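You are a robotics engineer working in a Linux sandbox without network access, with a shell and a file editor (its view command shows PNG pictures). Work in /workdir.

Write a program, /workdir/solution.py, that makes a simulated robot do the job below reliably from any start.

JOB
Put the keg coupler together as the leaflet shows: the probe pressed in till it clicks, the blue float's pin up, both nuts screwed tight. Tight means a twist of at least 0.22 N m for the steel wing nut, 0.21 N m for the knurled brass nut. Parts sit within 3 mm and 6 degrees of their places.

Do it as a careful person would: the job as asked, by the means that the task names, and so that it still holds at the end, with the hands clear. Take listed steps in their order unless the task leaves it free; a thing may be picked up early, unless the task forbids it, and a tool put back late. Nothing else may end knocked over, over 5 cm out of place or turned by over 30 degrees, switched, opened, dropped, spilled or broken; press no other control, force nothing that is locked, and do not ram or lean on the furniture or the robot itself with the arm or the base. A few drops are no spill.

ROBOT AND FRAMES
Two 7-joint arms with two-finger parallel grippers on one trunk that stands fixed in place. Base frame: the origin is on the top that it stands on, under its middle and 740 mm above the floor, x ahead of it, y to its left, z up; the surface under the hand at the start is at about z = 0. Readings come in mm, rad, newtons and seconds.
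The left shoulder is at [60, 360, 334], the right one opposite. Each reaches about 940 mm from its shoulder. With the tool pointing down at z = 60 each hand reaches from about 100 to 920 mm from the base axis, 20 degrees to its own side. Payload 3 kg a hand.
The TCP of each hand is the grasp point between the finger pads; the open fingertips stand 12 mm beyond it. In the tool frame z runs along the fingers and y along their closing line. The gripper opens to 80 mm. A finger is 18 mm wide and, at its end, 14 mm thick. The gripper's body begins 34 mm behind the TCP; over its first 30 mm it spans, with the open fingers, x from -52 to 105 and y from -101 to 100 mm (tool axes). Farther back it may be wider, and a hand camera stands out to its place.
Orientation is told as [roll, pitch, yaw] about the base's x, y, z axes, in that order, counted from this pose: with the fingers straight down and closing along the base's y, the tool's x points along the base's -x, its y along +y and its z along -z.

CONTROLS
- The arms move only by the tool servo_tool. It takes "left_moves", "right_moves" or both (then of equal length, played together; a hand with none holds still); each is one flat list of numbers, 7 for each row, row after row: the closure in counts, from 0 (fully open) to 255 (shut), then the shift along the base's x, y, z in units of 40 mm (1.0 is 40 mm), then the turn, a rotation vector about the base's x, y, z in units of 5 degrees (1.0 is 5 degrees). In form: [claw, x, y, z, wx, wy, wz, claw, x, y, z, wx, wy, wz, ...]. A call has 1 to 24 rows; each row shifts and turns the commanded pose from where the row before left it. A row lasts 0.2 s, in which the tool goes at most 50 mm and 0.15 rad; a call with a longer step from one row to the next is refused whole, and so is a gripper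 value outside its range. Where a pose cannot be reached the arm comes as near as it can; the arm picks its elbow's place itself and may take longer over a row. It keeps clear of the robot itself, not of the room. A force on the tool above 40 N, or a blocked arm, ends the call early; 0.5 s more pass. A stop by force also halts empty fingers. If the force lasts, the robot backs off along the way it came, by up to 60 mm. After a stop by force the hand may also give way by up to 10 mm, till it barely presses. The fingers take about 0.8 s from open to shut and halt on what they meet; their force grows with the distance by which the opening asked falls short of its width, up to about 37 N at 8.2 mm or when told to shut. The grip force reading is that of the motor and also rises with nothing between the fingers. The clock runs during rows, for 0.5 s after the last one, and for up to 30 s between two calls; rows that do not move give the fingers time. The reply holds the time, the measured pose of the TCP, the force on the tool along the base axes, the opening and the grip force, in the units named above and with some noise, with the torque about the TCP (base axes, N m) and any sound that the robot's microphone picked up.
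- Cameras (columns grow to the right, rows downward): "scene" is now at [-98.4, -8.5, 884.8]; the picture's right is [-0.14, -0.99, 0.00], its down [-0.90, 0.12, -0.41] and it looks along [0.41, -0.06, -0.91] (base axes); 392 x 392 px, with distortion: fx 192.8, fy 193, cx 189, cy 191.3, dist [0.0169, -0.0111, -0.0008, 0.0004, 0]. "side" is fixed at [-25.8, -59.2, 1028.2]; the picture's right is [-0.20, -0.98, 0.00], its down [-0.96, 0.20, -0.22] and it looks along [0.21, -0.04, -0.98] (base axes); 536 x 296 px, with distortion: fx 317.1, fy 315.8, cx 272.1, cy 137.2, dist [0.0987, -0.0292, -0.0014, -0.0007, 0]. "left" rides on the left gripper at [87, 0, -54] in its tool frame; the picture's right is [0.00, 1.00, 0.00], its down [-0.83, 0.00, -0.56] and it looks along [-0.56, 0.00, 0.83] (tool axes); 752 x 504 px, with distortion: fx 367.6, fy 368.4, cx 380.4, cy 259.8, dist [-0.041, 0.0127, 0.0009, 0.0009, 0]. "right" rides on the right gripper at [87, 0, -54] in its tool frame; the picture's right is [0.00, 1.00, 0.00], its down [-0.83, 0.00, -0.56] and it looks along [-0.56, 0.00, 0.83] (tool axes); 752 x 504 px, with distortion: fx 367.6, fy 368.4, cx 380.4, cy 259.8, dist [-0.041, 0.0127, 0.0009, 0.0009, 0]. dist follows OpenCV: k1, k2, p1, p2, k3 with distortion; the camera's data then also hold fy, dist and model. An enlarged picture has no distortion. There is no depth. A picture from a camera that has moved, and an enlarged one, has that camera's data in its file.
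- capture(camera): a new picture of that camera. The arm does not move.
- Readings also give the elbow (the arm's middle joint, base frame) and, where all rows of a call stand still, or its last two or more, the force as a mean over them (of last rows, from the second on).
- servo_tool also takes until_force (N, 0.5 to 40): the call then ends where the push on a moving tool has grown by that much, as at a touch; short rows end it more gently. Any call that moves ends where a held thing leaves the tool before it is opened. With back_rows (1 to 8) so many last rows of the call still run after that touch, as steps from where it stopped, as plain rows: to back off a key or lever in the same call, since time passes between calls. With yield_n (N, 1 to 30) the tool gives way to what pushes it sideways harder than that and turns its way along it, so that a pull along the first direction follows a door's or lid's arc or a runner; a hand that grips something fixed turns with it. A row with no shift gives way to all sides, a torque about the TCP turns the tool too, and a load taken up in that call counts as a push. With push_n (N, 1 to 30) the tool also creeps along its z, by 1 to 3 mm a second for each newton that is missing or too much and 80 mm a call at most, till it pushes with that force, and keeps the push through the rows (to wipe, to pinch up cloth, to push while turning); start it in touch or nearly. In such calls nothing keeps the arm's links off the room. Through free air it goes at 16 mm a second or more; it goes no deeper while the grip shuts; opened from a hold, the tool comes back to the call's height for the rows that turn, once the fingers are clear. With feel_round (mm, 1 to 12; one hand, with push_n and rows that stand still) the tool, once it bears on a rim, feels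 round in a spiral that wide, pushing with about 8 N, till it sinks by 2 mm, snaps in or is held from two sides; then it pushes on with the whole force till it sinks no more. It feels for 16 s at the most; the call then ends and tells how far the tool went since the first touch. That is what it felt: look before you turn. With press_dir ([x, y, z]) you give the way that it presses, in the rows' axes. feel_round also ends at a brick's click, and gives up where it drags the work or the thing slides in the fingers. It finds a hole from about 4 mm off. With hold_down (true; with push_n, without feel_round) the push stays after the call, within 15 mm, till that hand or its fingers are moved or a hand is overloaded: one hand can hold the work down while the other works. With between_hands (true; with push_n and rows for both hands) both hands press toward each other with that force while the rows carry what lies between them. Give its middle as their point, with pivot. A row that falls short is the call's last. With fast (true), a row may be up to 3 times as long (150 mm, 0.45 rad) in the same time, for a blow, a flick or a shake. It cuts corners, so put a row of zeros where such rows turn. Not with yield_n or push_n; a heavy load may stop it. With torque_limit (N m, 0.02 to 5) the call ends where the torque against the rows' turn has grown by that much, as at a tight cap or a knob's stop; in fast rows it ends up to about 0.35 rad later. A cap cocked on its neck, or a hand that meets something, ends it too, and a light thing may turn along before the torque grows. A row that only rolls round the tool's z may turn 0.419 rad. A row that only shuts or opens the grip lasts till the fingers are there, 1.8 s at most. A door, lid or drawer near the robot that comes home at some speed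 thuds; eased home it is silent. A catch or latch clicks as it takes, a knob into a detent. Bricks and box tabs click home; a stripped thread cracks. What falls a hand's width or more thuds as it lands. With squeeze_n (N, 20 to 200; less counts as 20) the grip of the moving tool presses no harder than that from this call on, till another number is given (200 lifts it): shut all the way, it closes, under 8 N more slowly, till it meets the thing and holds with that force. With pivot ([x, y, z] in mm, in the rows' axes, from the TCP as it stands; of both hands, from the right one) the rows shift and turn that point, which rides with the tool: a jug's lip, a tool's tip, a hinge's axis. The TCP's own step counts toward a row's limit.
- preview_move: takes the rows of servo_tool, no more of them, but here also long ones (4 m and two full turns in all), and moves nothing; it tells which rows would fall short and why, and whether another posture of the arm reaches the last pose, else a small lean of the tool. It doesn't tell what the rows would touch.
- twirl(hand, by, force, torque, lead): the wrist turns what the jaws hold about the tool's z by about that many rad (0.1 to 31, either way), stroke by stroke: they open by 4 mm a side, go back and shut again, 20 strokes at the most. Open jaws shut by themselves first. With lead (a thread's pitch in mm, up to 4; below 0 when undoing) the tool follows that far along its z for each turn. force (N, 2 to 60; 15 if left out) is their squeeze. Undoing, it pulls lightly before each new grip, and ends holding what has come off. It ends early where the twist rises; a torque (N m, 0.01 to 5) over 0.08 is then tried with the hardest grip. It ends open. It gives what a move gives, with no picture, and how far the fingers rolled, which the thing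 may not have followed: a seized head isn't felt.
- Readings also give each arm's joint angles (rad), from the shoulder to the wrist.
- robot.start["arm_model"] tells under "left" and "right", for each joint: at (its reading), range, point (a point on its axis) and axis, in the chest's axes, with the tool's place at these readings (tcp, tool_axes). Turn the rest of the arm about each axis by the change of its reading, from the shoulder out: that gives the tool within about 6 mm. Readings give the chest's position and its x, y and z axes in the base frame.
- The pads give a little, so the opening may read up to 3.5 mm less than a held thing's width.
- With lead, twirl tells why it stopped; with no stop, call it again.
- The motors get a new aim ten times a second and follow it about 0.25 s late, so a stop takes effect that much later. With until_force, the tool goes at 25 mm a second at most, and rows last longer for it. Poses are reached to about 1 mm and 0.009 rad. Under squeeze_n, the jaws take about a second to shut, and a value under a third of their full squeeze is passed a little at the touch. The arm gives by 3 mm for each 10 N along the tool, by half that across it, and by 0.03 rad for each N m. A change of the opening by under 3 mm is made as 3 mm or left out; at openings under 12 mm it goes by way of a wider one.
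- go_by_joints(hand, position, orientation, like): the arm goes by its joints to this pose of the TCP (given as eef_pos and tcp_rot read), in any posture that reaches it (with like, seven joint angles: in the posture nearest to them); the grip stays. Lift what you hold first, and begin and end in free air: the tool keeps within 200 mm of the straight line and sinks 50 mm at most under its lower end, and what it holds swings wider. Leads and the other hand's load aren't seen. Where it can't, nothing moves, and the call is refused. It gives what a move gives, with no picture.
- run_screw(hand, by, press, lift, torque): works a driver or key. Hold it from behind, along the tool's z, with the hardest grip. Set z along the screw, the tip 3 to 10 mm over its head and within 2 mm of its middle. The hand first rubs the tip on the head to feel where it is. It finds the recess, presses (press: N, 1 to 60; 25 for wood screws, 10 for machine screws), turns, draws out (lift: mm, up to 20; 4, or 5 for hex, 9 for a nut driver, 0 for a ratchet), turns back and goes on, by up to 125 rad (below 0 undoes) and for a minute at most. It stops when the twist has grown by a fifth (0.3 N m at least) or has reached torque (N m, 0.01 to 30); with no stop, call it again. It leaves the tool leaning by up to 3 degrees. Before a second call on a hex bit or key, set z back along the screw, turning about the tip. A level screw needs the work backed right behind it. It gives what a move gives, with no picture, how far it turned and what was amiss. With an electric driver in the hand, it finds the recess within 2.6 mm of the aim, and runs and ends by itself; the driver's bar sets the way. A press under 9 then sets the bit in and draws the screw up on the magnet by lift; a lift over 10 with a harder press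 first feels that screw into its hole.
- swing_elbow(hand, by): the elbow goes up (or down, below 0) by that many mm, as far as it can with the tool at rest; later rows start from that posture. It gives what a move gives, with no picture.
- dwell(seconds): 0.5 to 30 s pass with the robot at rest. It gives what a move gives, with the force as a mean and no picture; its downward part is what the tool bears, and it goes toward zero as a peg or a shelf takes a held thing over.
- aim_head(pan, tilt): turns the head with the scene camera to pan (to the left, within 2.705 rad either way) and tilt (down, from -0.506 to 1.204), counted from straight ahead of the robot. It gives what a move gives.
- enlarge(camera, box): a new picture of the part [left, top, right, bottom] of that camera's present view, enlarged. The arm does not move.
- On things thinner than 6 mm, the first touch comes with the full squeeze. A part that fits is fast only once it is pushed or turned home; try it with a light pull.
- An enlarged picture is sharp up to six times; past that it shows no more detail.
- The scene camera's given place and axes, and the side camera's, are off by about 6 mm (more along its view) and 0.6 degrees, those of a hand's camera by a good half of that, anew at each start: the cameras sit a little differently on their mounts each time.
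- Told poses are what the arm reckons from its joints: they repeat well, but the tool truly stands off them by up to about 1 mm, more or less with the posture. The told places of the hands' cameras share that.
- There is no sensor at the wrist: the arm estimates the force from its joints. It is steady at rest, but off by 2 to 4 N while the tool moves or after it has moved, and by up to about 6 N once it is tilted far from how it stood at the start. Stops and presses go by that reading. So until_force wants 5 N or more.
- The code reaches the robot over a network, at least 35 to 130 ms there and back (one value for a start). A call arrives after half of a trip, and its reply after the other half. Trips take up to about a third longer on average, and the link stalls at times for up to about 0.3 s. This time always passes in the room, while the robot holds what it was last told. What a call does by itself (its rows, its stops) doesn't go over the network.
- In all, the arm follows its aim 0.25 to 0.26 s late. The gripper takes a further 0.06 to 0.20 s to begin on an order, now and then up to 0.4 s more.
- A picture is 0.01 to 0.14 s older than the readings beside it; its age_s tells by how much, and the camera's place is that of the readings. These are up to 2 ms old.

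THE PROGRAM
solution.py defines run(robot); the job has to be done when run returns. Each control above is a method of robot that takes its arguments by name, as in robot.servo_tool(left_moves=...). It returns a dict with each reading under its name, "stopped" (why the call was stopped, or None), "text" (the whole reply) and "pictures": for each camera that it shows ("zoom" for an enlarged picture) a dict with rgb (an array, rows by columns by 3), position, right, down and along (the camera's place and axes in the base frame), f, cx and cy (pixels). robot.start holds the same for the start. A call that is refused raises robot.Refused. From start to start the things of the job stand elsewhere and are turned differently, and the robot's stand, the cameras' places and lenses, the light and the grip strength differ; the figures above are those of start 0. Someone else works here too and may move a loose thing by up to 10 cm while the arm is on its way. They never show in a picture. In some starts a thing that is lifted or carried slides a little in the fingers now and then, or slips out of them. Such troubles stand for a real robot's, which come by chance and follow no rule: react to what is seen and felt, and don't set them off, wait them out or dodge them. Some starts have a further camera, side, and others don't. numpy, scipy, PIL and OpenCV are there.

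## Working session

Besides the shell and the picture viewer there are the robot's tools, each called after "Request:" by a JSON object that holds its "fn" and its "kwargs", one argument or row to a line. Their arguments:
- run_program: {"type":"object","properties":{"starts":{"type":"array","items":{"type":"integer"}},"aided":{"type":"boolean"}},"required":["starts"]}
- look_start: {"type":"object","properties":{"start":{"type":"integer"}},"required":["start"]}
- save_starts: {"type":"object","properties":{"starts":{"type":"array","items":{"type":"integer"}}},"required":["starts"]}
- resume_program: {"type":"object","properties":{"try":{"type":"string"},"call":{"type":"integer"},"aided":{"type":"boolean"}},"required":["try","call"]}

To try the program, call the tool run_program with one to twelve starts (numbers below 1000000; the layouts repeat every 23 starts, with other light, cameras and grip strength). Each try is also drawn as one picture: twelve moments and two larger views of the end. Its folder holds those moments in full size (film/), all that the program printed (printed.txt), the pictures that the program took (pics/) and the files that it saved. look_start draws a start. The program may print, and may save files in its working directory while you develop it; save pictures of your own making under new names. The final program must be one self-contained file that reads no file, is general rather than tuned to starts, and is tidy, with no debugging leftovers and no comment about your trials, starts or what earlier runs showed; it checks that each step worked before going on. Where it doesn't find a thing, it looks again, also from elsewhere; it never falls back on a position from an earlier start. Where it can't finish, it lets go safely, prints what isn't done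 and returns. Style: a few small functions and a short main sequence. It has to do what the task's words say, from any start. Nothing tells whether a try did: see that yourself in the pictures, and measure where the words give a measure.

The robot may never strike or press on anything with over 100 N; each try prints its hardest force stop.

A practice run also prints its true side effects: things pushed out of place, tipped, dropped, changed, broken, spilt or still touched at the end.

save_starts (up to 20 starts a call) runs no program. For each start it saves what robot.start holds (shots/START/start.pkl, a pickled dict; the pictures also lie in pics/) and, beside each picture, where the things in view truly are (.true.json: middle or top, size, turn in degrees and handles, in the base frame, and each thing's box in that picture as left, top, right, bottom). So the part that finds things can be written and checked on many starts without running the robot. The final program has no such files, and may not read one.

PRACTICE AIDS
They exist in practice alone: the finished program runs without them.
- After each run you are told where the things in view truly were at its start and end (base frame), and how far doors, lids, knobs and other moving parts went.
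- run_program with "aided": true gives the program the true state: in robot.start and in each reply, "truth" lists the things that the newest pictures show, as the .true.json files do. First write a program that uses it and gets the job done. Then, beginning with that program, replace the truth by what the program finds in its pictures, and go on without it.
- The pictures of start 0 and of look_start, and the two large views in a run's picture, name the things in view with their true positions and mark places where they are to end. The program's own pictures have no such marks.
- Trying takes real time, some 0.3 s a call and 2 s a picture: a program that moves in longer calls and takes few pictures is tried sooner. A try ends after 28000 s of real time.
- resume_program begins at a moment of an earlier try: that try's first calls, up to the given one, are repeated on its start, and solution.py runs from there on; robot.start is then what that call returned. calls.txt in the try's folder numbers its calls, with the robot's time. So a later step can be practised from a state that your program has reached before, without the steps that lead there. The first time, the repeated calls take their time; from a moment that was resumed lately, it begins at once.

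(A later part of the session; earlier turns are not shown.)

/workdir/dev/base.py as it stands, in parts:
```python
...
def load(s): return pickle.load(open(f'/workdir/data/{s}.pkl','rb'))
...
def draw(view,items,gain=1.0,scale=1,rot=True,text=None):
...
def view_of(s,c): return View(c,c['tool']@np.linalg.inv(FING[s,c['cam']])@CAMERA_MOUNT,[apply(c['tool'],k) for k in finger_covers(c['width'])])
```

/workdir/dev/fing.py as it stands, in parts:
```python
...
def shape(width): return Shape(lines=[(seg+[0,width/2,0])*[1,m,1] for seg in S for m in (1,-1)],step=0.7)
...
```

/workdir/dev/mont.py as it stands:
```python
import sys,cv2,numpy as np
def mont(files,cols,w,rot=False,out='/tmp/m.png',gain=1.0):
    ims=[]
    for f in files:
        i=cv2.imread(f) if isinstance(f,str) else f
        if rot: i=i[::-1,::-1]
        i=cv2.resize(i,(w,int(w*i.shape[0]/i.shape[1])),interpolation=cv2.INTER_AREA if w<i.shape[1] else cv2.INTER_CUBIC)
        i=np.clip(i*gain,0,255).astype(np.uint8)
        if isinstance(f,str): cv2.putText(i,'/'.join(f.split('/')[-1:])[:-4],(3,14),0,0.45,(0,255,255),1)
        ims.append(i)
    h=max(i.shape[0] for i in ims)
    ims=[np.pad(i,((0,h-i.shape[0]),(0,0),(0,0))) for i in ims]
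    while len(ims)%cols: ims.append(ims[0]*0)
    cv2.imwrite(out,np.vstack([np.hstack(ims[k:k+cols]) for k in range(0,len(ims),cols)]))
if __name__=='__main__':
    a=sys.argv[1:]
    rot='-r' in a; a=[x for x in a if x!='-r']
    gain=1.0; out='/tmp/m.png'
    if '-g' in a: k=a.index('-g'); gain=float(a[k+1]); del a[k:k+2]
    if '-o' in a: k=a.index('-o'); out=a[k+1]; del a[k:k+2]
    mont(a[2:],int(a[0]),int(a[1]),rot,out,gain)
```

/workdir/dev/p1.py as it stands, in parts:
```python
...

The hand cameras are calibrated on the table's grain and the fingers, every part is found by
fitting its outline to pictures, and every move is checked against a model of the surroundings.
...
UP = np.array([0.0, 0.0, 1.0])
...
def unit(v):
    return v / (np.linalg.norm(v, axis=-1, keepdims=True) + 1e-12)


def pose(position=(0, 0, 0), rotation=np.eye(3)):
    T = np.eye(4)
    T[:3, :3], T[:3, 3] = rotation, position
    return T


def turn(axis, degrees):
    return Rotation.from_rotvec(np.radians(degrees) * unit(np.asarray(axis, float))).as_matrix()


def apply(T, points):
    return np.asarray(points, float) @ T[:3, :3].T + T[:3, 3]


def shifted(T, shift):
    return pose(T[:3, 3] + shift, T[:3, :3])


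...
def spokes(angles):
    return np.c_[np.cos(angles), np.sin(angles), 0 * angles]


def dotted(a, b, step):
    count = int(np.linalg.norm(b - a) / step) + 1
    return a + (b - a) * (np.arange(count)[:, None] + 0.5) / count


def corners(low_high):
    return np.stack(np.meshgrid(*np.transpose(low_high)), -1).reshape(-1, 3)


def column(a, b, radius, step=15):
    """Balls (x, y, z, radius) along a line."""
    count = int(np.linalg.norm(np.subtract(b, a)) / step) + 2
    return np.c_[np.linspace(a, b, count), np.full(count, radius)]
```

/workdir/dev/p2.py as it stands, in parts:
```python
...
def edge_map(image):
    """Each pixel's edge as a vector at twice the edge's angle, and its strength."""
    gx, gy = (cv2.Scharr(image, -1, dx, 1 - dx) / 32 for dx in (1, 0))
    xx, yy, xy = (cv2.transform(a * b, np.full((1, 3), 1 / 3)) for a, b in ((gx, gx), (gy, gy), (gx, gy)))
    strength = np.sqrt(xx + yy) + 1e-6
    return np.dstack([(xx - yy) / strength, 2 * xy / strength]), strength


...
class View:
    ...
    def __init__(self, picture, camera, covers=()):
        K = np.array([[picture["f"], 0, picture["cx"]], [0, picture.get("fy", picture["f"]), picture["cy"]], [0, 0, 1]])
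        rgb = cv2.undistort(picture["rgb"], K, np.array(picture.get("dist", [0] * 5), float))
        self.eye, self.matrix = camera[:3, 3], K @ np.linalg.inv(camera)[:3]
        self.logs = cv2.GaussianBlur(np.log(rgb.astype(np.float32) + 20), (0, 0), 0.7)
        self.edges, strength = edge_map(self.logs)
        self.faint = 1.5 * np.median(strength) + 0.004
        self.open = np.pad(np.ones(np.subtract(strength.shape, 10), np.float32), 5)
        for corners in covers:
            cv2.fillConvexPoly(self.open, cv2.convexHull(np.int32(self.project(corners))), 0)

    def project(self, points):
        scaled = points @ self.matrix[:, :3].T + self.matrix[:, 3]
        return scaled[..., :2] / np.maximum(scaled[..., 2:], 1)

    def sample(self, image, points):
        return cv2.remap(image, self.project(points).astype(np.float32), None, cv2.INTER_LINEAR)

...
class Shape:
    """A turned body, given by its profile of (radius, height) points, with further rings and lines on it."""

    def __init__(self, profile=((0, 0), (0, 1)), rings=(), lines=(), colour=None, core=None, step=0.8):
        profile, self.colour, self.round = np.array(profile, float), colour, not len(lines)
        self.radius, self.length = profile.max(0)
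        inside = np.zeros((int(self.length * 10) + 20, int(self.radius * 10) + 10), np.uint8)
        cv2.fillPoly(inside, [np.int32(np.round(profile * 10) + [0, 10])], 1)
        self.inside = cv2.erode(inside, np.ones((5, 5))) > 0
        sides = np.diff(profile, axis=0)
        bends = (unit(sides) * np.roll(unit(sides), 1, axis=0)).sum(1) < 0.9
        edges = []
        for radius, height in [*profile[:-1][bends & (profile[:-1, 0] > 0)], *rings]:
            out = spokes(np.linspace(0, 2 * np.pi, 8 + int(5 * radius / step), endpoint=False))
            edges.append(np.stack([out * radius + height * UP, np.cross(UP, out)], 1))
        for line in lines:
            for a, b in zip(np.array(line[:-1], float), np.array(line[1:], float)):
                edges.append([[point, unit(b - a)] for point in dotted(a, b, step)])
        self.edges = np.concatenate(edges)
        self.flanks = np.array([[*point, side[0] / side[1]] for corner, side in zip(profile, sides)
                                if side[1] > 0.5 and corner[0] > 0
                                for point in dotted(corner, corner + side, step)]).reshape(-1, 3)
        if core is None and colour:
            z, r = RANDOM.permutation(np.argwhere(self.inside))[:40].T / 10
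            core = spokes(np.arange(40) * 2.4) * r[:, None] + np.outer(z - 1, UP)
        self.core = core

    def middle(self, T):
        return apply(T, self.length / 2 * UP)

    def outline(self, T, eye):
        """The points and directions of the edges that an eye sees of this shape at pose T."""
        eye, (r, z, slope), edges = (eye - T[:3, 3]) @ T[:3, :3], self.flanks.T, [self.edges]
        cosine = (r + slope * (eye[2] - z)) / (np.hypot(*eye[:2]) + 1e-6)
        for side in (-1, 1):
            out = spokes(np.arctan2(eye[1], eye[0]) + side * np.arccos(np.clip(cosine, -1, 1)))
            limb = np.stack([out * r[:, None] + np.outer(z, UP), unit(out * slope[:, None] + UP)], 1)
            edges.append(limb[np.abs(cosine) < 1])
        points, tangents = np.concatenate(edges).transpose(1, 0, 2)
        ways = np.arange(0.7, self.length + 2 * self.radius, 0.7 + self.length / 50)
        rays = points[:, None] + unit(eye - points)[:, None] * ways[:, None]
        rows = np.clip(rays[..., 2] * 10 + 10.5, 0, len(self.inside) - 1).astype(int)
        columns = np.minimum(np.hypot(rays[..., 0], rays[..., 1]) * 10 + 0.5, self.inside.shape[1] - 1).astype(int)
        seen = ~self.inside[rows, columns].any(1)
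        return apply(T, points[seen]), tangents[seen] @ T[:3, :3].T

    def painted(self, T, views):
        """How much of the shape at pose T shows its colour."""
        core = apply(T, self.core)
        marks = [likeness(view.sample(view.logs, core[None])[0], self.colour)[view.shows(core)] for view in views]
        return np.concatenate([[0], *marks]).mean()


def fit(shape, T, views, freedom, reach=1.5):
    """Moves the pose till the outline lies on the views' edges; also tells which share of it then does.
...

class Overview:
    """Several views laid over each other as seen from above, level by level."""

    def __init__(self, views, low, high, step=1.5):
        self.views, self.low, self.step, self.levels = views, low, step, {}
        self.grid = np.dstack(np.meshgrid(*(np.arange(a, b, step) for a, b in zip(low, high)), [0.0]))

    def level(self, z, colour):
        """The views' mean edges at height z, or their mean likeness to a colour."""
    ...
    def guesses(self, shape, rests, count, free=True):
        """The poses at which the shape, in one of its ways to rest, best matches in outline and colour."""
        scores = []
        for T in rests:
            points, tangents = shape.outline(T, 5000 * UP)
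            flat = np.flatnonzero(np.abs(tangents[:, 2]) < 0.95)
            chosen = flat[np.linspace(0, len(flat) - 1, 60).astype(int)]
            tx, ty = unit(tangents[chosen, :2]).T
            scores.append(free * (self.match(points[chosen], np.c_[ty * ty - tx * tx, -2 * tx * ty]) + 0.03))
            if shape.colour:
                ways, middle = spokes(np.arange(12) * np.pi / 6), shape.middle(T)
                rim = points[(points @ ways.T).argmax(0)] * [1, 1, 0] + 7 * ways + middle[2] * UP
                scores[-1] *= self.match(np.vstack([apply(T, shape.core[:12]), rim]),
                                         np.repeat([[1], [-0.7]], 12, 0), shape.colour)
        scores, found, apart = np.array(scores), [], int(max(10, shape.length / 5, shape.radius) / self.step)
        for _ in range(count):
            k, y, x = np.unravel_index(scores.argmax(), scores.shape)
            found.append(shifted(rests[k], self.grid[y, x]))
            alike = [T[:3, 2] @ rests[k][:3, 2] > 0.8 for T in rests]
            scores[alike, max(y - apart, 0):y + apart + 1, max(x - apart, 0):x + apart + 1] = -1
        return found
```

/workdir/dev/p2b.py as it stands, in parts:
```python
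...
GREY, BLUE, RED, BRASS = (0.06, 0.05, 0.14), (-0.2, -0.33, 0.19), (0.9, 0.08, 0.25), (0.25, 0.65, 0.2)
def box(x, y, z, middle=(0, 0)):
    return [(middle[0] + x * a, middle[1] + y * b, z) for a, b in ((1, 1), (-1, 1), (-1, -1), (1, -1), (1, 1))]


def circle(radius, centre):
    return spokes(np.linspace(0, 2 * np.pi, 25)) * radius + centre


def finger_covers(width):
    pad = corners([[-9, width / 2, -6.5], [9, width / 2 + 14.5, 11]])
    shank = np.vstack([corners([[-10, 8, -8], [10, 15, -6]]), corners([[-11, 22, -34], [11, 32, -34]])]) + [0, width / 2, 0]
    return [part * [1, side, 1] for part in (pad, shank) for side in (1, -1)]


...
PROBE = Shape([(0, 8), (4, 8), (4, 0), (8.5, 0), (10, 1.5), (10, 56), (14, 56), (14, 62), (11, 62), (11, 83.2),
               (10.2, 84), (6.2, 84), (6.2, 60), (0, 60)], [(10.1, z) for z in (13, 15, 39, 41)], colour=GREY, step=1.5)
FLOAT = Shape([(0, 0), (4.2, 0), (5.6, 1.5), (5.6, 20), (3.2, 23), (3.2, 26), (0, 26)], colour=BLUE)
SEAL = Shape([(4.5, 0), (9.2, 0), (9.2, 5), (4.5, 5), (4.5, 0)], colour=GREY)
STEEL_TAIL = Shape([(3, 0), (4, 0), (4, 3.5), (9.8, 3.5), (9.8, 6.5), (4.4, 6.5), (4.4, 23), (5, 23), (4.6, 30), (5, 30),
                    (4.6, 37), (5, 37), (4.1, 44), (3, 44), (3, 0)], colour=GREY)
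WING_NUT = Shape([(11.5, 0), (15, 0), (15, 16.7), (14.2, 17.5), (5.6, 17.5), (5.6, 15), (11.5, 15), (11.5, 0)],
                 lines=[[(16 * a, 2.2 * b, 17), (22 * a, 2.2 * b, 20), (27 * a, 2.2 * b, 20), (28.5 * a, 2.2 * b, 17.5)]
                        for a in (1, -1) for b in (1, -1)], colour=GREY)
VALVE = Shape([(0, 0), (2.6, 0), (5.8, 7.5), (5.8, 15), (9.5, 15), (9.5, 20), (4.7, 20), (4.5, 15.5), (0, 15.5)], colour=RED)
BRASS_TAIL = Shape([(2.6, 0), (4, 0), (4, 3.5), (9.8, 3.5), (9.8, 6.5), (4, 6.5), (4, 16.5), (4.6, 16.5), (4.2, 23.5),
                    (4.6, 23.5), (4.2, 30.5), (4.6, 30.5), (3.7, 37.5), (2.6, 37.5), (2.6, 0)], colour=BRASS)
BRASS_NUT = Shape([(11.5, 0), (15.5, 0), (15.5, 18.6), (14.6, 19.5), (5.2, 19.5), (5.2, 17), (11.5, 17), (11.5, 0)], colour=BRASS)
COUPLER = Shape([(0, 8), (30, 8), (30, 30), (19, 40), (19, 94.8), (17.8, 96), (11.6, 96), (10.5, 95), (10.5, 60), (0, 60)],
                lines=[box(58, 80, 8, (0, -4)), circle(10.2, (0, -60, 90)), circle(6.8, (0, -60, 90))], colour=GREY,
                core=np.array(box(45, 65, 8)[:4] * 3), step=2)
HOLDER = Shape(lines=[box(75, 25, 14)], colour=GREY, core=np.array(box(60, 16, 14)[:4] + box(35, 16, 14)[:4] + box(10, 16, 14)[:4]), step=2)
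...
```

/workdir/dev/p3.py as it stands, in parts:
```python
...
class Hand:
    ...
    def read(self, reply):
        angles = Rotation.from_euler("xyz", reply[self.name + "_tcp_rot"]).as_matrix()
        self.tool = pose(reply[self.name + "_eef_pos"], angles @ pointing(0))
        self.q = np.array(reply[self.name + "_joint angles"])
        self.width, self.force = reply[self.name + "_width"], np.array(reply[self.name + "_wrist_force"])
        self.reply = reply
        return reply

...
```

```bash
cd /workdir/dev; cp p2.py p2_old.py; cp p2b.py p2b_old.py; cp p3.py p3_old.py
python3 - <<'E'
import re
p=open('p1.py').read()
p=p.replace("The hand cameras are calibrated on the table's grain and the fingers, every part","The hand cameras are calibrated on the fingers, every part")
p=p.rstrip()+'''


def lattice(*axes):
    return np.stack(np.meshgrid(*axes), -1).reshape(-1, 3)


def turned(T, degrees, point):
    """The pose after a turn about the vertical through a point."""
    return pose(point, turn(UP, degrees)) @ shifted(T, -point)
'''
p=p.replace('''def corners(low_high):
    return np.stack(np.meshgrid(*np.transpose(low_high)), -1).reshape(-1, 3)
''','''def corners(low_high):
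    return lattice(*np.transpose(low_high))
''')
open('p1.py','w').write(p)

p=open('p2.py').read()
p=p.replace('''        self.edges, strength = edge_map(self.logs)
        self.faint = 1.5 * np.median(strength) + 0.004
        self.open = np.pad(np.ones(np.subtract(strength.shape, 10), np.float32), 5)
        for corners in covers:
            cv2.fillConvexPoly(self.open, cv2.convexHull(np.int32(self.project(corners))), 0)
''','''        self.edges, strength = edge_map(self.logs)
        self.focal, self.faint = picture["f"], 1.5 * np.median(strength) + 0.004
        self.open = np.pad(np.ones(np.subtract(strength.shape, 10), np.float32), 5)
        for cover in covers:
            cv2.fillConvexPoly(self.open, cv2.convexHull(np.int32(self.project(cover))), 0)
        self.lines = self.edges * (self.open / (strength + 2 * self.faint))[..., None]
''')
p=p.replace('''    def __init__(self, profile=((0, 0), (0, 1)), rings=(), lines=(), colour=None, core=None, step=0.8):
        profile, self.colour, self.round = np.array(profile, float), colour, not len(lines)
        self.radius, self.length = profile.max(0)
''','''    def __init__(self, profile=((0, 0), (0, 1)), rings=(), lines=(), balls=(), colour=None, core=None, step=0.8):
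        profile, self.colour, self.round = np.array(profile, float), colour, not len(lines)
        self.profile, (self.radius, self.length) = profile, profile.max(0)
        skin = [spokes(np.linspace(0, 2 * np.pi, 3 + int(r / step), endpoint=False)) * r + z * UP
                for a, b in zip(profile, profile[1:]) for r, z in [a, *dotted(a, b, 6 * step)[1:]]]
        self.balls = np.vstack([np.pad(np.vstack(skin), [(0, 0), (0, 1)]), *balls])
''')
p=p.replace('''    def outline(self, T, eye):''','''    def solid(self, T):
        return np.c_[apply(T, self.balls[:, :3]), self.balls[:, 3]]

    def outline(self, T, eye):''')
p=p.replace('''class Overview:''','''def search(shape, starts, shifts, views, step):
    """Of these poses with these shifts, step mm apart, the one whose outline meets the most edges."""
    scores = np.zeros((len(starts), len(shifts)))
    for view in views:
        blur = 0.5 * step * view.focal / np.linalg.norm(shape.middle(starts[0]) - view.eye)
        lines = cv2.GaussianBlur(view.lines, (0, 0), blur)
        for score, T in zip(scores, starts):
            points, tangents = (a[np.linspace(0, len(a) - 1, 150).astype(int)] for a in shape.outline(T, view.eye))
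            tx, ty = unit(view.project(points + tangents / 10) - view.project(points)).T
            score += (view.sample(lines, points + shifts[:, None]) * np.c_[ty * ty - tx * tx, -2 * tx * ty]).sum((1, 2))
    start, shift = np.unravel_index(scores.argmax(), scores.shape)
    return shifted(starts[start], shifts[shift])


def locate(shape, T, views, step, rises=(0,)):
    """A resting part's pose near a guess, however it is turned, and a score of how well it shows there."""
    yaws = [0] if shape.round and abs(T[2, 2]) > 0.95 else range(0, 360, 6)
    across = np.arange(-6, 7) * step
    T = search(shape, [turned(T, yaw, shape.middle(T)) for yaw in yaws], lattice(across, across, rises), views, step)
    T, share = fit(shape, T, views, np.diag([3, 3, 2, 0.03, 0.03, 0.1]), step)
    return T, share * shape.painted(T, views) ** 0.5


class Overview:''')
open('p2.py','w').write(p)

p=open('p2b.py').read()
a=p.index('COUPLER = ')
p=p[:a]+'''COUPLER = Shape([(0, 8), (33, 8), (33, 30), (19, 40), (19, 94.8), (17.8, 96), (11.6, 96), (10.5, 95), (10.5, 60), (0, 60)],
                lines=[box(58, 80, 8, (0, -4)), circle(10.2, (0, -60, 90)), circle(6.8, (0, -60, 90))],
                balls=[slab([-58, -84, 5], [58, 76, 5], 3), column([0, 20, 72], [0, 120, 82], 11, 6),
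                       column([0, -20, 52], [0, -60, 52], 10, 6), column([0, -60, 52], [0, -60, 79], 12.5, 4),
                       column([-20, 0, 58], [-50, 0, 58], 10, 6),
                       *[column([x, -22, 70], [x, 30, 74], 8, 6) for x in (-24, 24)]],
                colour=GREY, core=np.array(box(45, 65, 8)[:4] * 3), step=2)
HOLDERS = [Shape(lines=[box(75, 25, 14)], balls=[slab([-75, -25, 12], [75, 25, 12], 2), slab([-75, -25, 5], [75, 25, 5], 2)],
                 colour=GREY, core=np.vstack([box(x, 16, 14)[:4] for x in (60, 35, 10)]), step=2) for _ in range(2)]
POST = Shape([(0, 0), (21, 0), (21, 300), (0, 300)], lines=[box(34, 35, 0)],
             balls=[column([0, 0, 0], [0, 0, 900], 25)], step=4)
LEAFLET = Shape(lines=[[(-93, -210, 1), (-93, 210, 1), (56, 210, 265), (56, -210, 265), (-93, -210, 1)]],
                balls=[column([-83, y, 0], [66, y, 260], 14) for y in range(-200, 201, 20)],
                colour=GREY, core=lattice([-19], np.linspace(-190, 190, 12), [130]), step=5)
'''
p=p.replace('''def finger_covers''','''def slab(low, high, radius):
    """Balls that fill a level rectangle."""
    inner = [np.linspace(a + radius, b - radius, int((b - a) / 7)) for a, b in zip(low[:2], high)]
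    return np.pad(lattice(*inner, low[2:]), [(0, 0), (0, 1)], constant_values=radius)


def finger_covers''')
p=p.replace('''                        for a in (1, -1) for b in (1, -1)], colour=GREY)''','''                        for a in (1, -1) for b in (1, -1)],
                 balls=[column([-26, 0, z], [26, 0, z], 2.5, 4) for z in (7, 12, 17.5)], colour=GREY)''')
open('p2b.py','w').write(p)
E
cat > /tmp/a.py <<'E'
exec(open('/workdir/dev/base.py').read())
def resting(shape, tilt, yaws=(0,), height=0):
    r, z = shape.profile.T
    lowest = (z * np.cos(np.radians(tilt)) - r * np.sin(np.radians(tilt))).min()
    T = pose((height - lowest) * UP, turn([0, 1, 0], tilt))
    T = shifted(T, -shape.middle(T) * [1, 1, 0])
    return [turned(T, yaw, 0 * UP) for yaw in yaws]
def stand(yaws=(0,)): return [pose([0,0,0],turn(UP,a)) for a in yaws]
P={'steel probe':(PROBE,resting(PROBE,86,range(0,360,8))),'blue check float':(FLOAT,resting(FLOAT,0)+resting(FLOAT,90,range(0,360,30))),
'steel wing nut':(WING_NUT,resting(WING_NUT,0,range(0,180,15))),'red gas valve':(VALVE,resting(VALVE,0)+resting(VALVE,180)),'knurled brass nut':(BRASS_NUT,resting(BRASS_NUT,0)),
'black seal':(SEAL,25),'steel hose tail':(STEEL_TAIL,21),'brass hose tail':(BRASS_TAIL,21)}
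FLAT=np.diag([5,5,0.5,0,0,.1]); HOLDER=HOLDERS[0]
out={}; ims=[]
def best(O,sh,rests,n,free=True,reach=3): return sorted([fit(sh,T,O.views,FLAT,reach) for T in O.guesses(sh,rests,n,free)],key=lambda g:-g[1])
def local(O,T): return np.abs(apply(np.linalg.inv(T),O.grid))
for s in map(int,sys.argv[1:]):
    d=load(s); t0=time.time()
    vs=[view_of(s,c) for c in d['log'] if c['tag'] in('ahead','down')]
    O=Overview(vs,(-20,-430),(760,400),2.5); line=[]; items=[]
    C=best(O,COUPLER,stand(range(0,360,4)),3); Lf=best(O,LEAFLET,stand(np.arange(-24,25,1.5)),5,reach=6); Po=best(O,POST,stand(),8,local(O,Lf[0][0])[...,1]>215,reach=4)
    H=best(O,HOLDER,stand(range(0,180,4)),8); H=[H[0]]+[h for h in H if np.linalg.norm(h[0][:3,3]-H[0][0][:3,3])>45]
    tr=d['truth']; err=lambda T,n:round(np.linalg.norm((T[:3,3]-tr[n]['centre'])[:2]))
    line.append('L %.2f e%d P %.2f %s'%(Lf[0][1],err(Lf[0][0],'leaflet'),Po[0][1],Po[0][0][:2,3].round()))
    items=[(COUPLER,C[0][0]),(LEAFLET,Lf[0][0]),(POST,Po[0][0]),(HOLDER,H[0][0]),(HOLDER,H[1][0])]; t1=time.time()
    for n,(sh,T) in zip(('coupler','leaflet','post','h0','h1'),items): out[n]=T
    O=Overview(vs,(-20,-430),(580,400),1.5)
    free=~(local(O,Lf[0][0])<[105,215,99]).all(-1)&~(local(O,C[0][0])<[30,30,99]).all(-1)
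    for h,_ in H[:2]: free&=~(local(O,h)<[78,28,99]).all(-1)
    for n,(sh,rests) in P.items():
        G=O.guesses(sh,rests,8,free) if type(rests) is list else [h@pose([x,0,rests]) for h,_ in H[:2] for x in (-50,0,50)]
        G=[locate(sh,T,vs,2 if sh is PROBE else 1,(0,7) if type(rests) is list else (0,)) for T in G]
        tr=np.array(d['truth'][n]['centre'])
        mids=[sh.middle(T) for T,_ in G]
        good=[k for k,m in enumerate(mids) if np.linalg.norm((m-tr)[:2])<4]
        bad=[k for k,m in enumerate(mids) if not good or np.linalg.norm(m-mids[good[0]])>10]
        sc=lambda k:G[k][1]
        if good:
            k=max(good,key=sc); out[n]=G[k][0]; items.append((sh,G[k][0]))
            line.append('%s#%d %d/%d%s'%(n.split()[-1][:2],good[0],100*sc(k),100*max([sc(j) for j in bad],default=0),'!'*int(sc(k)<max([sc(j) for j in bad],default=0))))
            if sh is WING_NUT: line.append('y%d'%((np.degrees(np.arctan2(G[k][0][1,0],G[k][0][0,0]))-d['truth'][n]['yaw']+90)%180-90))
        else: line.append(n.split()[-1][:4]+' MISS')
    print(s,round(t1-t0),round(time.time()-t1),' '.join(line),flush=True)
    pickle.dump(out,open(f'/workdir/data/places{s}.pkl','wb')); out={}
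E
export OMP_NUM_THREADS=1; (python3 /tmp/a.py $(seq 0 11) > /tmp/o1 2>&1 & python3 /tmp/a.py $(seq 12 22) > /tmp/o2 2>&1; wait); cat /tmp/o1 /tmp/o2
```

```text
0 7 33 L 0.61 e1 P 0.52 [549.  30.] prob MISS fl#0 50/43 nu#0 49/32 y0 va#0 69/21 nu#0 40/14 se#3 65/53 ta#1 58/40 ta#0 48/2
1 6 30 L 0.53 e10 P 0.46 [549.  32.] prob MISS fl#0 56/27 nu#0 54/34 y-1 va#0 66/11 nu#0 51/19 se#3 68/47 ta#1 55/30 ta#0 56/8
2 6 40 L 0.69 e2 P 0.51 [549.  28.] prob MISS fl#0 47/38 nu#0 48/34 y0 va#0 72/22 nu#0 65/17 se#0 68/55 ta#4 52/37 ta#3 40/3
3 7 41 L 0.58 e2 P 0.45 [549.  30.] prob MISS fl#0 44/27 nu#0 49/33 y49 va#0 60/9 nu#0 51/20 se#3 60/59 ta#1 60/41 ta#0 52/8
4 6 37 L 0.73 e1 P 0.53 [600.  31.] prob MISS fl#0 42/35 nu#0 56/24 y0 va#0 63/18 nu#0 52/17 se#0 69/41 ta#4 50/37 ta#3 58/4
5 7 42 L 0.75 e2 P 0.54 [549.  31.] pr#1 47/24 fl#0 57/38 nu#0 52/33 y1 va#0 69/7 nu#0 62/20 se#0 73/46 ta#4 56/37 ta#3 56/4
6 7 42 L 0.70 e2 P 0.53 [549.  31.] prob MISS fl#0 49/29 nu#0 52/30 y0 va#0 35/10 nu#0 58/16 se#0 66/44 ta#4 41/30 ta#3 42/5
7 7 31 L 0.73 e2 P 0.53 [550.  31.] prob MISS fl#0 58/40 nu#0 51/35 y-1 va#0 74/21 nu#0 54/16 se#0 70/51 ta#4 58/42 ta#3 57/5
8 6 34 L 0.73 e2 P 0.50 [549.  28.] pr#1 41/26 fl#0 54/33 nu#0 58/33 y0 va#0 63/27 nu#0 64/17 se#0 71/55 tail MISS ta#3 58/3
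9 7 33 L 0.66 e2 P 0.47 [599.  29.] prob MISS fl#0 41/31 nu#0 36/30 y-5 va#0 66/12 nu#0 50/18 se#0 72/51 ta#4 54/38 ta#3 56/5
10 5 28 L 0.72 e3 P 0.50 [549.  32.] prob MISS fl#0 49/40 nu#0 50/27 y0 va#0 69/10 nu#0 63/15 se#3 67/46 ta#1 56/34 ta#0 54/4
11 4 27 L 0.67 e3 P 0.51 [550.  31.] prob MISS fl#0 47/24 nu#0 45/29 y0 va#0 66/11 nu#0 54/19 se#0 70/42 ta#4 39/34 ta#3 45/7
12 7 35 L 0.60 e2 P 0.49 [550.  28.] prob MISS fl#0 53/26 nu#0 45/34 y0 va#0 70/11 nu#0 54/17 se#0 74/54 ta#4 47/36 ta#3 49/7
13 6 33 L 0.57 e92 P 0.53 [599.  32.] prob MISS fl#0 50/36 nu#0 55/34 y0 va#0 67/8 nu#0 47/15 se#3 63/42 ta#1 57/35 ta#0 46/6
14 6 41 L 0.64 e2 P 0.46 [550.  28.] pr#7 36/20 fl#5 46/41 nu#0 53/21 y0 va#0 70/10 nu#0 59/17 se#3 58/43 ta#1 50/32 ta#0 37/3
15 7 40 L 0.69 e1 P 0.49 [550.  31.] pr#6 40/26 fl#0 51/37 nu#0 52/34 y0 va#0 64/8 nu#0 61/16 se#3 65/53 ta#1 61/40 ta#0 52/6
16 7 38 L 0.64 e3 P 0.47 [549.  28.] pr#0 43/23 fl#0 50/31 nu#0 51/35 y0 va#0 64/11 nu#0 52/16 se#3 66/44 ta#1 50/41 ta#0 53/4
17 8 40 L 0.72 e5 P 0.46 [549.  28.] prob MISS fl#0 45/37 nu#0 49/29 y-2 va#0 55/10 nu#0 55/15 se#0 68/45 ta#4 38/40! ta#3 45/4
18 6 39 L 0.70 e1 P 0.48 [550.  28.] prob MISS fl#0 52/29 nu#0 47/30 y1 va#0 67/28 nu#0 61/19 se#0 74/49 ta#4 57/40 ta#3 53/6
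19 5 34 L 0.66 e2 P 0.46 [549.  29.] prob MISS fl#0 46/34 nu#0 52/37 y1 va#0 65/10 nu#0 59/18 se#0 68/46 ta#4 39/34 ta#3 47/6
20 6 35 L 0.76 e2 P 0.52 [549.  31.] prob MISS fl#0 45/25 nu#0 51/32 y-13 va#0 68/35 nu#0 55/18 se#3 72/45 ta#1 43/37 ta#0 55/7
21 6 38 L 0.60 e1 P 0.51 [550.  30.] prob MISS fl#0 50/25 nu#0 57/34 y0 va#0 63/42 nu#0 61/20 se#3 65/60 ta#1 64/38 ta#0 56/6
22 5 27 L 0.58 e62 P 0.48 [598.  29.] pr#6 42/28 fl#0 46/39 nu#0 42/30 y0 va#0 62/22 nu#0 53/16 se#3 65/48 ta#1 54/31 ta#0 55/7
```

```bash
cd /workdir; sed -n '1,/^def local/p' /tmp/a.py > /tmp/h.py; cat > /tmp/e.py <<'E'
exec(open('/tmp/h.py').read())
PO=pickle.load(open('/workdir/data/poses.pkl','rb'))
for s in (1,2,3,4):
    d=load(s); vs=[view_of(s,c) for c in d['log'] if c['tag'] in('ahead','down')]
    pl=pickle.load(open(f'/workdir/data/places{s}.pkl','rb'))
    O=Overview(vs,(-20,-430),(580,400),1.5)
    free=~(local(O,pl['leaflet'])<[105,215,99]).all(-1)&~(local(O,pl['coupler'])<[30,30,99]).all(-1)
    for h in ('h0','h1'): free&=~(local(O,pl[h])<[78,28,99]).all(-1)
    G=O.guesses(PROBE,P['steel probe'][1],8,free)
    print(s,d['truth']['steel probe']['centre'],[PROBE.middle(T).round() for T in G])
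    T,sc=locate(PROBE,PO[s,'steel probe'],vs,2,(0,7)); print(PROBE.middle(T),sc)
    ims.append(draw(vs[2+(s%2)],[(PROBE,T) for T in G],1.2,2))
mont(ims,2,900,out='/tmp/m.png')
E
OMP_NUM_THREADS=1 python3 /tmp/e.py
```

```text
1 [151.0, 245.0, 13.0] [array([313.,  12.,  13.]), array([313.,  12.,  13.]), array([354.,  24.,  13.]), array([ 313., -121.,   13.]), array([344.,  12.,  13.]), array([352., -20.,  13.]), array([364.,   5.,  13.]), array([ 316., -108.,   13.])]
[151.13 243.88  15.86] 0.39525029028723807
2 [429.0, 40.0, 13.0] [array([312.,  12.,  13.]), array([313.,  11.,  13.]), array([343.,  11.,  13.]), array([350.,  14.,  13.]), array([ 313., -123.,   13.]), array([406., 203.,  13.]), array([352., -17.,  13.]), array([ 340., -103.,   13.])]
[427.58  39.02  15.01] 0.42305479929564854
3 [250.0, 311.0, 13.0] [array([313.,  16.,  13.]), array([313.,  12.,  13.]), array([354.,  23.,  13.]), array([ 312., -121.,   13.]), array([ 316., -109.,   13.]), array([352.,   5.,  13.]), array([344., -19.,  13.]), array([348.,   3.,  13.])]
[249.46 310.74  14.08] 0.36692229066741333
4 [215.0, -23.0, 13.0] [array([396.,  12.,  13.]), array([358.,  12.,  13.]), array([ 361., -122.,   13.]), array([368.,  12.,  13.]), array([405.,  23.,  13.]), array([394., -18.,  13.]), array([350.,  14.,  13.]), array([412.,   3.,  13.])]
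[214.73 -24.23  14.73] 0.3679880088667764
```

View /tmp/m.png

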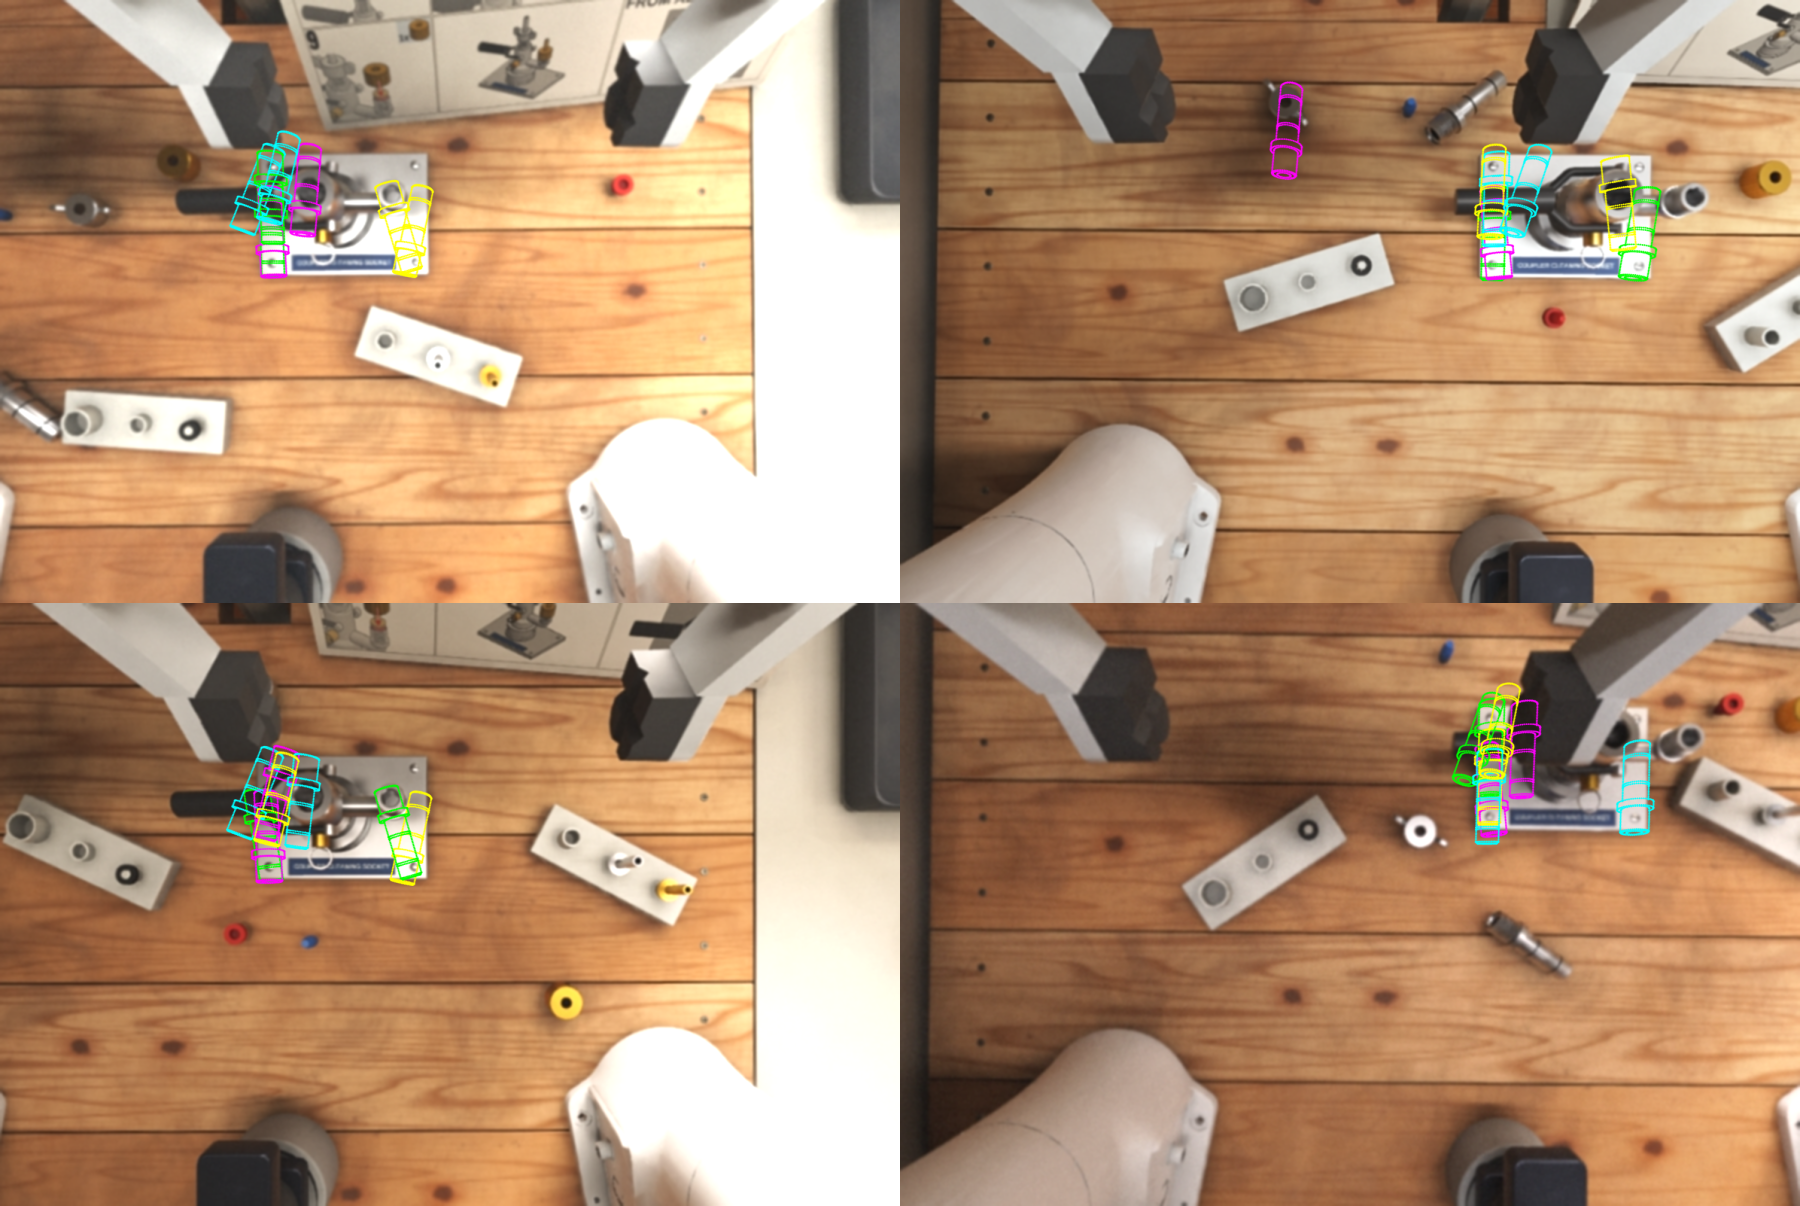

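```bash
cd /workdir; python3 - <<'E'
p=open('dev/p2.py').read()
p=p.replace("alike = [T[:3, 2] @ rests[k][:3, 2] > 0.8 for T in rests]","alike = [abs(T[2, 2] - rests[k][2, 2]) < 0.2 for T in rests]")
open('dev/p2.py','w').write(p)
E
cat > /tmp/e.py <<'E'
exec(open('/tmp/h.py').read())
for s in map(int,sys.argv[1:]):
    d=load(s); vs=[view_of(s,c) for c in d['log'] if c['tag'] in('ahead','down')]
    pl=pickle.load(open(f'/workdir/data/places{s}.pkl','rb'))
    O=Overview(vs,(-20,-430),(580,400),1.5)
    free=~(local(O,pl['leaflet'])<[105,215,99]).all(-1)
    plate=(local(O,pl['coupler'])<[58,88,99]).all(-1)
    for h in ('h0','h1'): free&=~(local(O,pl[h])<[78,28,99]).all(-1)
    G=O.guesses(PROBE,P['steel probe'][1],8,free&~plate)
    tr=d['truth']['steel probe']['centre']
    L=[locate(PROBE,T,vs,2.5,(0,7)) for T in G]
    print(s,tr,[round(np.linalg.norm((PROBE.middle(T)-tr)[:2])) for T in G],[(round(np.linalg.norm((PROBE.middle(T)-tr)[:2])),round(a*100)) for T,a in L],flush=True)
E
export OMP_NUM_THREADS=1; (python3 /tmp/e.py $(seq 0 11) > /tmp/o1 2>&1 & python3 /tmp/e.py $(seq 12 22) > /tmp/o2 2>&1; wait); cat /tmp/o1 /tmp/o2
```

```text
0 [269.0, -114.0, 20.0] [287, 305, 271, 346, 280, 492, 243, 90] [(283, 23), (290, 18), (279, 16), (332, 28), (292, 16), (493, 12), (238, 15), (93, 14)]
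1 [151.0, 245.0, 13.0] [5, 292, 148, 585, 295, 272, 130, 220] [(6, 24), (298, 18), (141, 15), (581, 29), (298, 18), (273, 17), (145, 13), (207, 13)]
2 [429.0, 40.0, 13.0] [165, 414, 424, 526, 202, 567, 89, 466] [(161, 16), (411, 17), (423, 19), (515, 25), (206, 13), (555, 30), (91, 22), (469, 15)]
3 [250.0, 311.0, 13.0] [401, 231, 4, 342, 384, 387, 355, 636] [(408, 16), (219, 15), (1, 34), (348, 14), (382, 18), (394, 21), (354, 14), (653, 21)]
4 [215.0, -23.0, 13.0] [387, 204, 156, 203, 401, 167, 374, 355] [(379, 14), (209, 17), (162, 5), (213, 17), (389, 12), (160, 13), (382, 12), (358, 20)]
5 [200.0, 46.0, 13.0] [1, 317, 187, 193, 339, 245, 421, 272] [(1, 47), (319, 24), (177, 17), (202, 17), (322, 22), (246, 13), (410, 26), (284, 15)]
6 [245.0, -37.0, 15.0] [4, 282, 235, 232, 196, 414, 153, 373] [(19, 16), (281, 21), (241, 14), (246, 16), (194, 12), (410, 11), (155, 13), (386, 15)]
7 [368.0, 109.0, 13.0] [23, 376, 402, 15, 174, 78, 366, 43] [(26, 18), (382, 18), (400, 14), (21, 18), (170, 21), (76, 7), (355, 16), (36, 17)]
8 [387.0, 104.0, 13.0] [5, 392, 151, 178, 382, 170, 569, 181] [(0, 41), (396, 17), (154, 23), (162, 19), (372, 17), (156, 21), (548, 25), (177, 20)]
9 [112.0, 186.0, 13.0] [219, 156, 198, 142, 1, 490, 169, 516] [(228, 18), (149, 14), (197, 16), (146, 15), (2, 43), (506, 19), (157, 12), (498, 23)]
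10 [247.0, -62.0, 15.0] [2, 284, 244, 337, 242, 354, 437, 322] [(10, 21), (285, 21), (245, 17), (316, 20), (254, 17), (351, 30), (432, 13), (312, 25)]
11 [82.0, 135.0, 13.0] [142, 163, 186, 2, 202, 171, 452, 233] [(144, 18), (166, 20), (180, 14), (2, 45), (200, 14), (165, 19), (436, 20), (220, 10)]
12 [141.0, -14.0, 13.0] [125, 130, 346, 313, 249, 364, 380, 332] [(116, 17), (133, 21), (342, 13), (299, 25), (250, 13), (358, 14), (381, 20), (314, 25)]
13 [188.0, -88.0, 13.0] [193, 349, 397, 196, 294, 246, 25, 265] [(196, 17), (349, 15), (392, 20), (189, 17), (289, 26), (243, 22), (21, 18), (254, 25)]
14 [393.0, 141.0, 13.0] [171, 127, 4, 410, 290, 185, 225, 373] [(172, 19), (125, 16), (2, 33), (414, 16), (289, 14), (173, 20), (227, 15), (373, 19)]
15 [333.0, 221.0, 13.0] [2, 394, 381, 270, 324, 631, 605, 368] [(2, 42), (401, 17), (386, 17), (269, 23), (308, 14), (623, 17), (593, 26), (380, 13)]
16 [261.0, 88.0, 13.0] [1, 269, 328, 346, 256, 264, 480, 459] [(2, 44), (274, 19), (319, 16), (332, 13), (265, 16), (267, 18), (477, 26), (443, 27)]
17 [174.0, 205.0, 13.0] [252, 268, 386, 394, 184, 214, 175, 290] [(247, 16), (273, 20), (383, 20), (394, 13), (180, 13), (213, 13), (179, 15), (279, 19)]
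18 [436.0, 88.0, 13.0] [431, 101, 470, 426, 595, 488, 576, 248] [(438, 18), (104, 21), (462, 16), (439, 18), (596, 26), (474, 16), (553, 26), (248, 11)]
19 [343.0, 125.0, 13.0] [164, 354, 371, 344, 199, 0, 394, 557] [(161, 23), (364, 17), (369, 15), (353, 21), (203, 20), (1, 35), (379, 14), (536, 24)]
20 [380.0, 92.0, 13.0] [422, 4, 377, 153, 401, 239, 557, 373] [(417, 13), (1, 39), (388, 16), (155, 20), (399, 16), (244, 11), (559, 25), (363, 16)]
21 [389.0, 46.0, 15.0] [38, 190, 131, 377, 2, 224, 19, 454] [(38, 23), (189, 18), (133, 21), (394, 15), (3, 33), (223, 16), (35, 14), (450, 11)]
22 [472.0, -74.0, 13.0] [336, 5, 465, 138, 30, 328, 461, 584] [(328, 17), (4, 42), (469, 17), (139, 22), (42, 26), (320, 14), (473, 19), (588, 15)]
```

```bash
cd /workdir; cat > /tmp/e.py <<'E'
exec(open('/tmp/h.py').read())
for s in (2,4,12,17,18,7):
    d=load(s); vs=[view_of(s,c) for c in d['log'] if c['tag'] in('ahead','down')]
    O=Overview(vs,(-20,-430),(580,400),1.5)
    a=O.level(14,GREY)[0]; b=O.level(14,(0.1,0.08,0.2))[0]
    v=vs[2]; 
    im=np.dstack([a,a,a]); im=(np.clip(im,0,1)*255).astype(np.uint8).copy()
    x,y=(np.array(d['truth']['steel probe']['centre'][:2])-O.low)/1.5
    cv2.circle(im,(int(x),int(y)),36,(0,0,255),1)
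    ims.append(im.transpose(1,0,2)[::-1,::-1].copy())
mont(ims,3,660,out='/tmp/m.png')
E
OMP_NUM_THREADS=1 python3 /tmp/e.py
```

```text
(no output)
```

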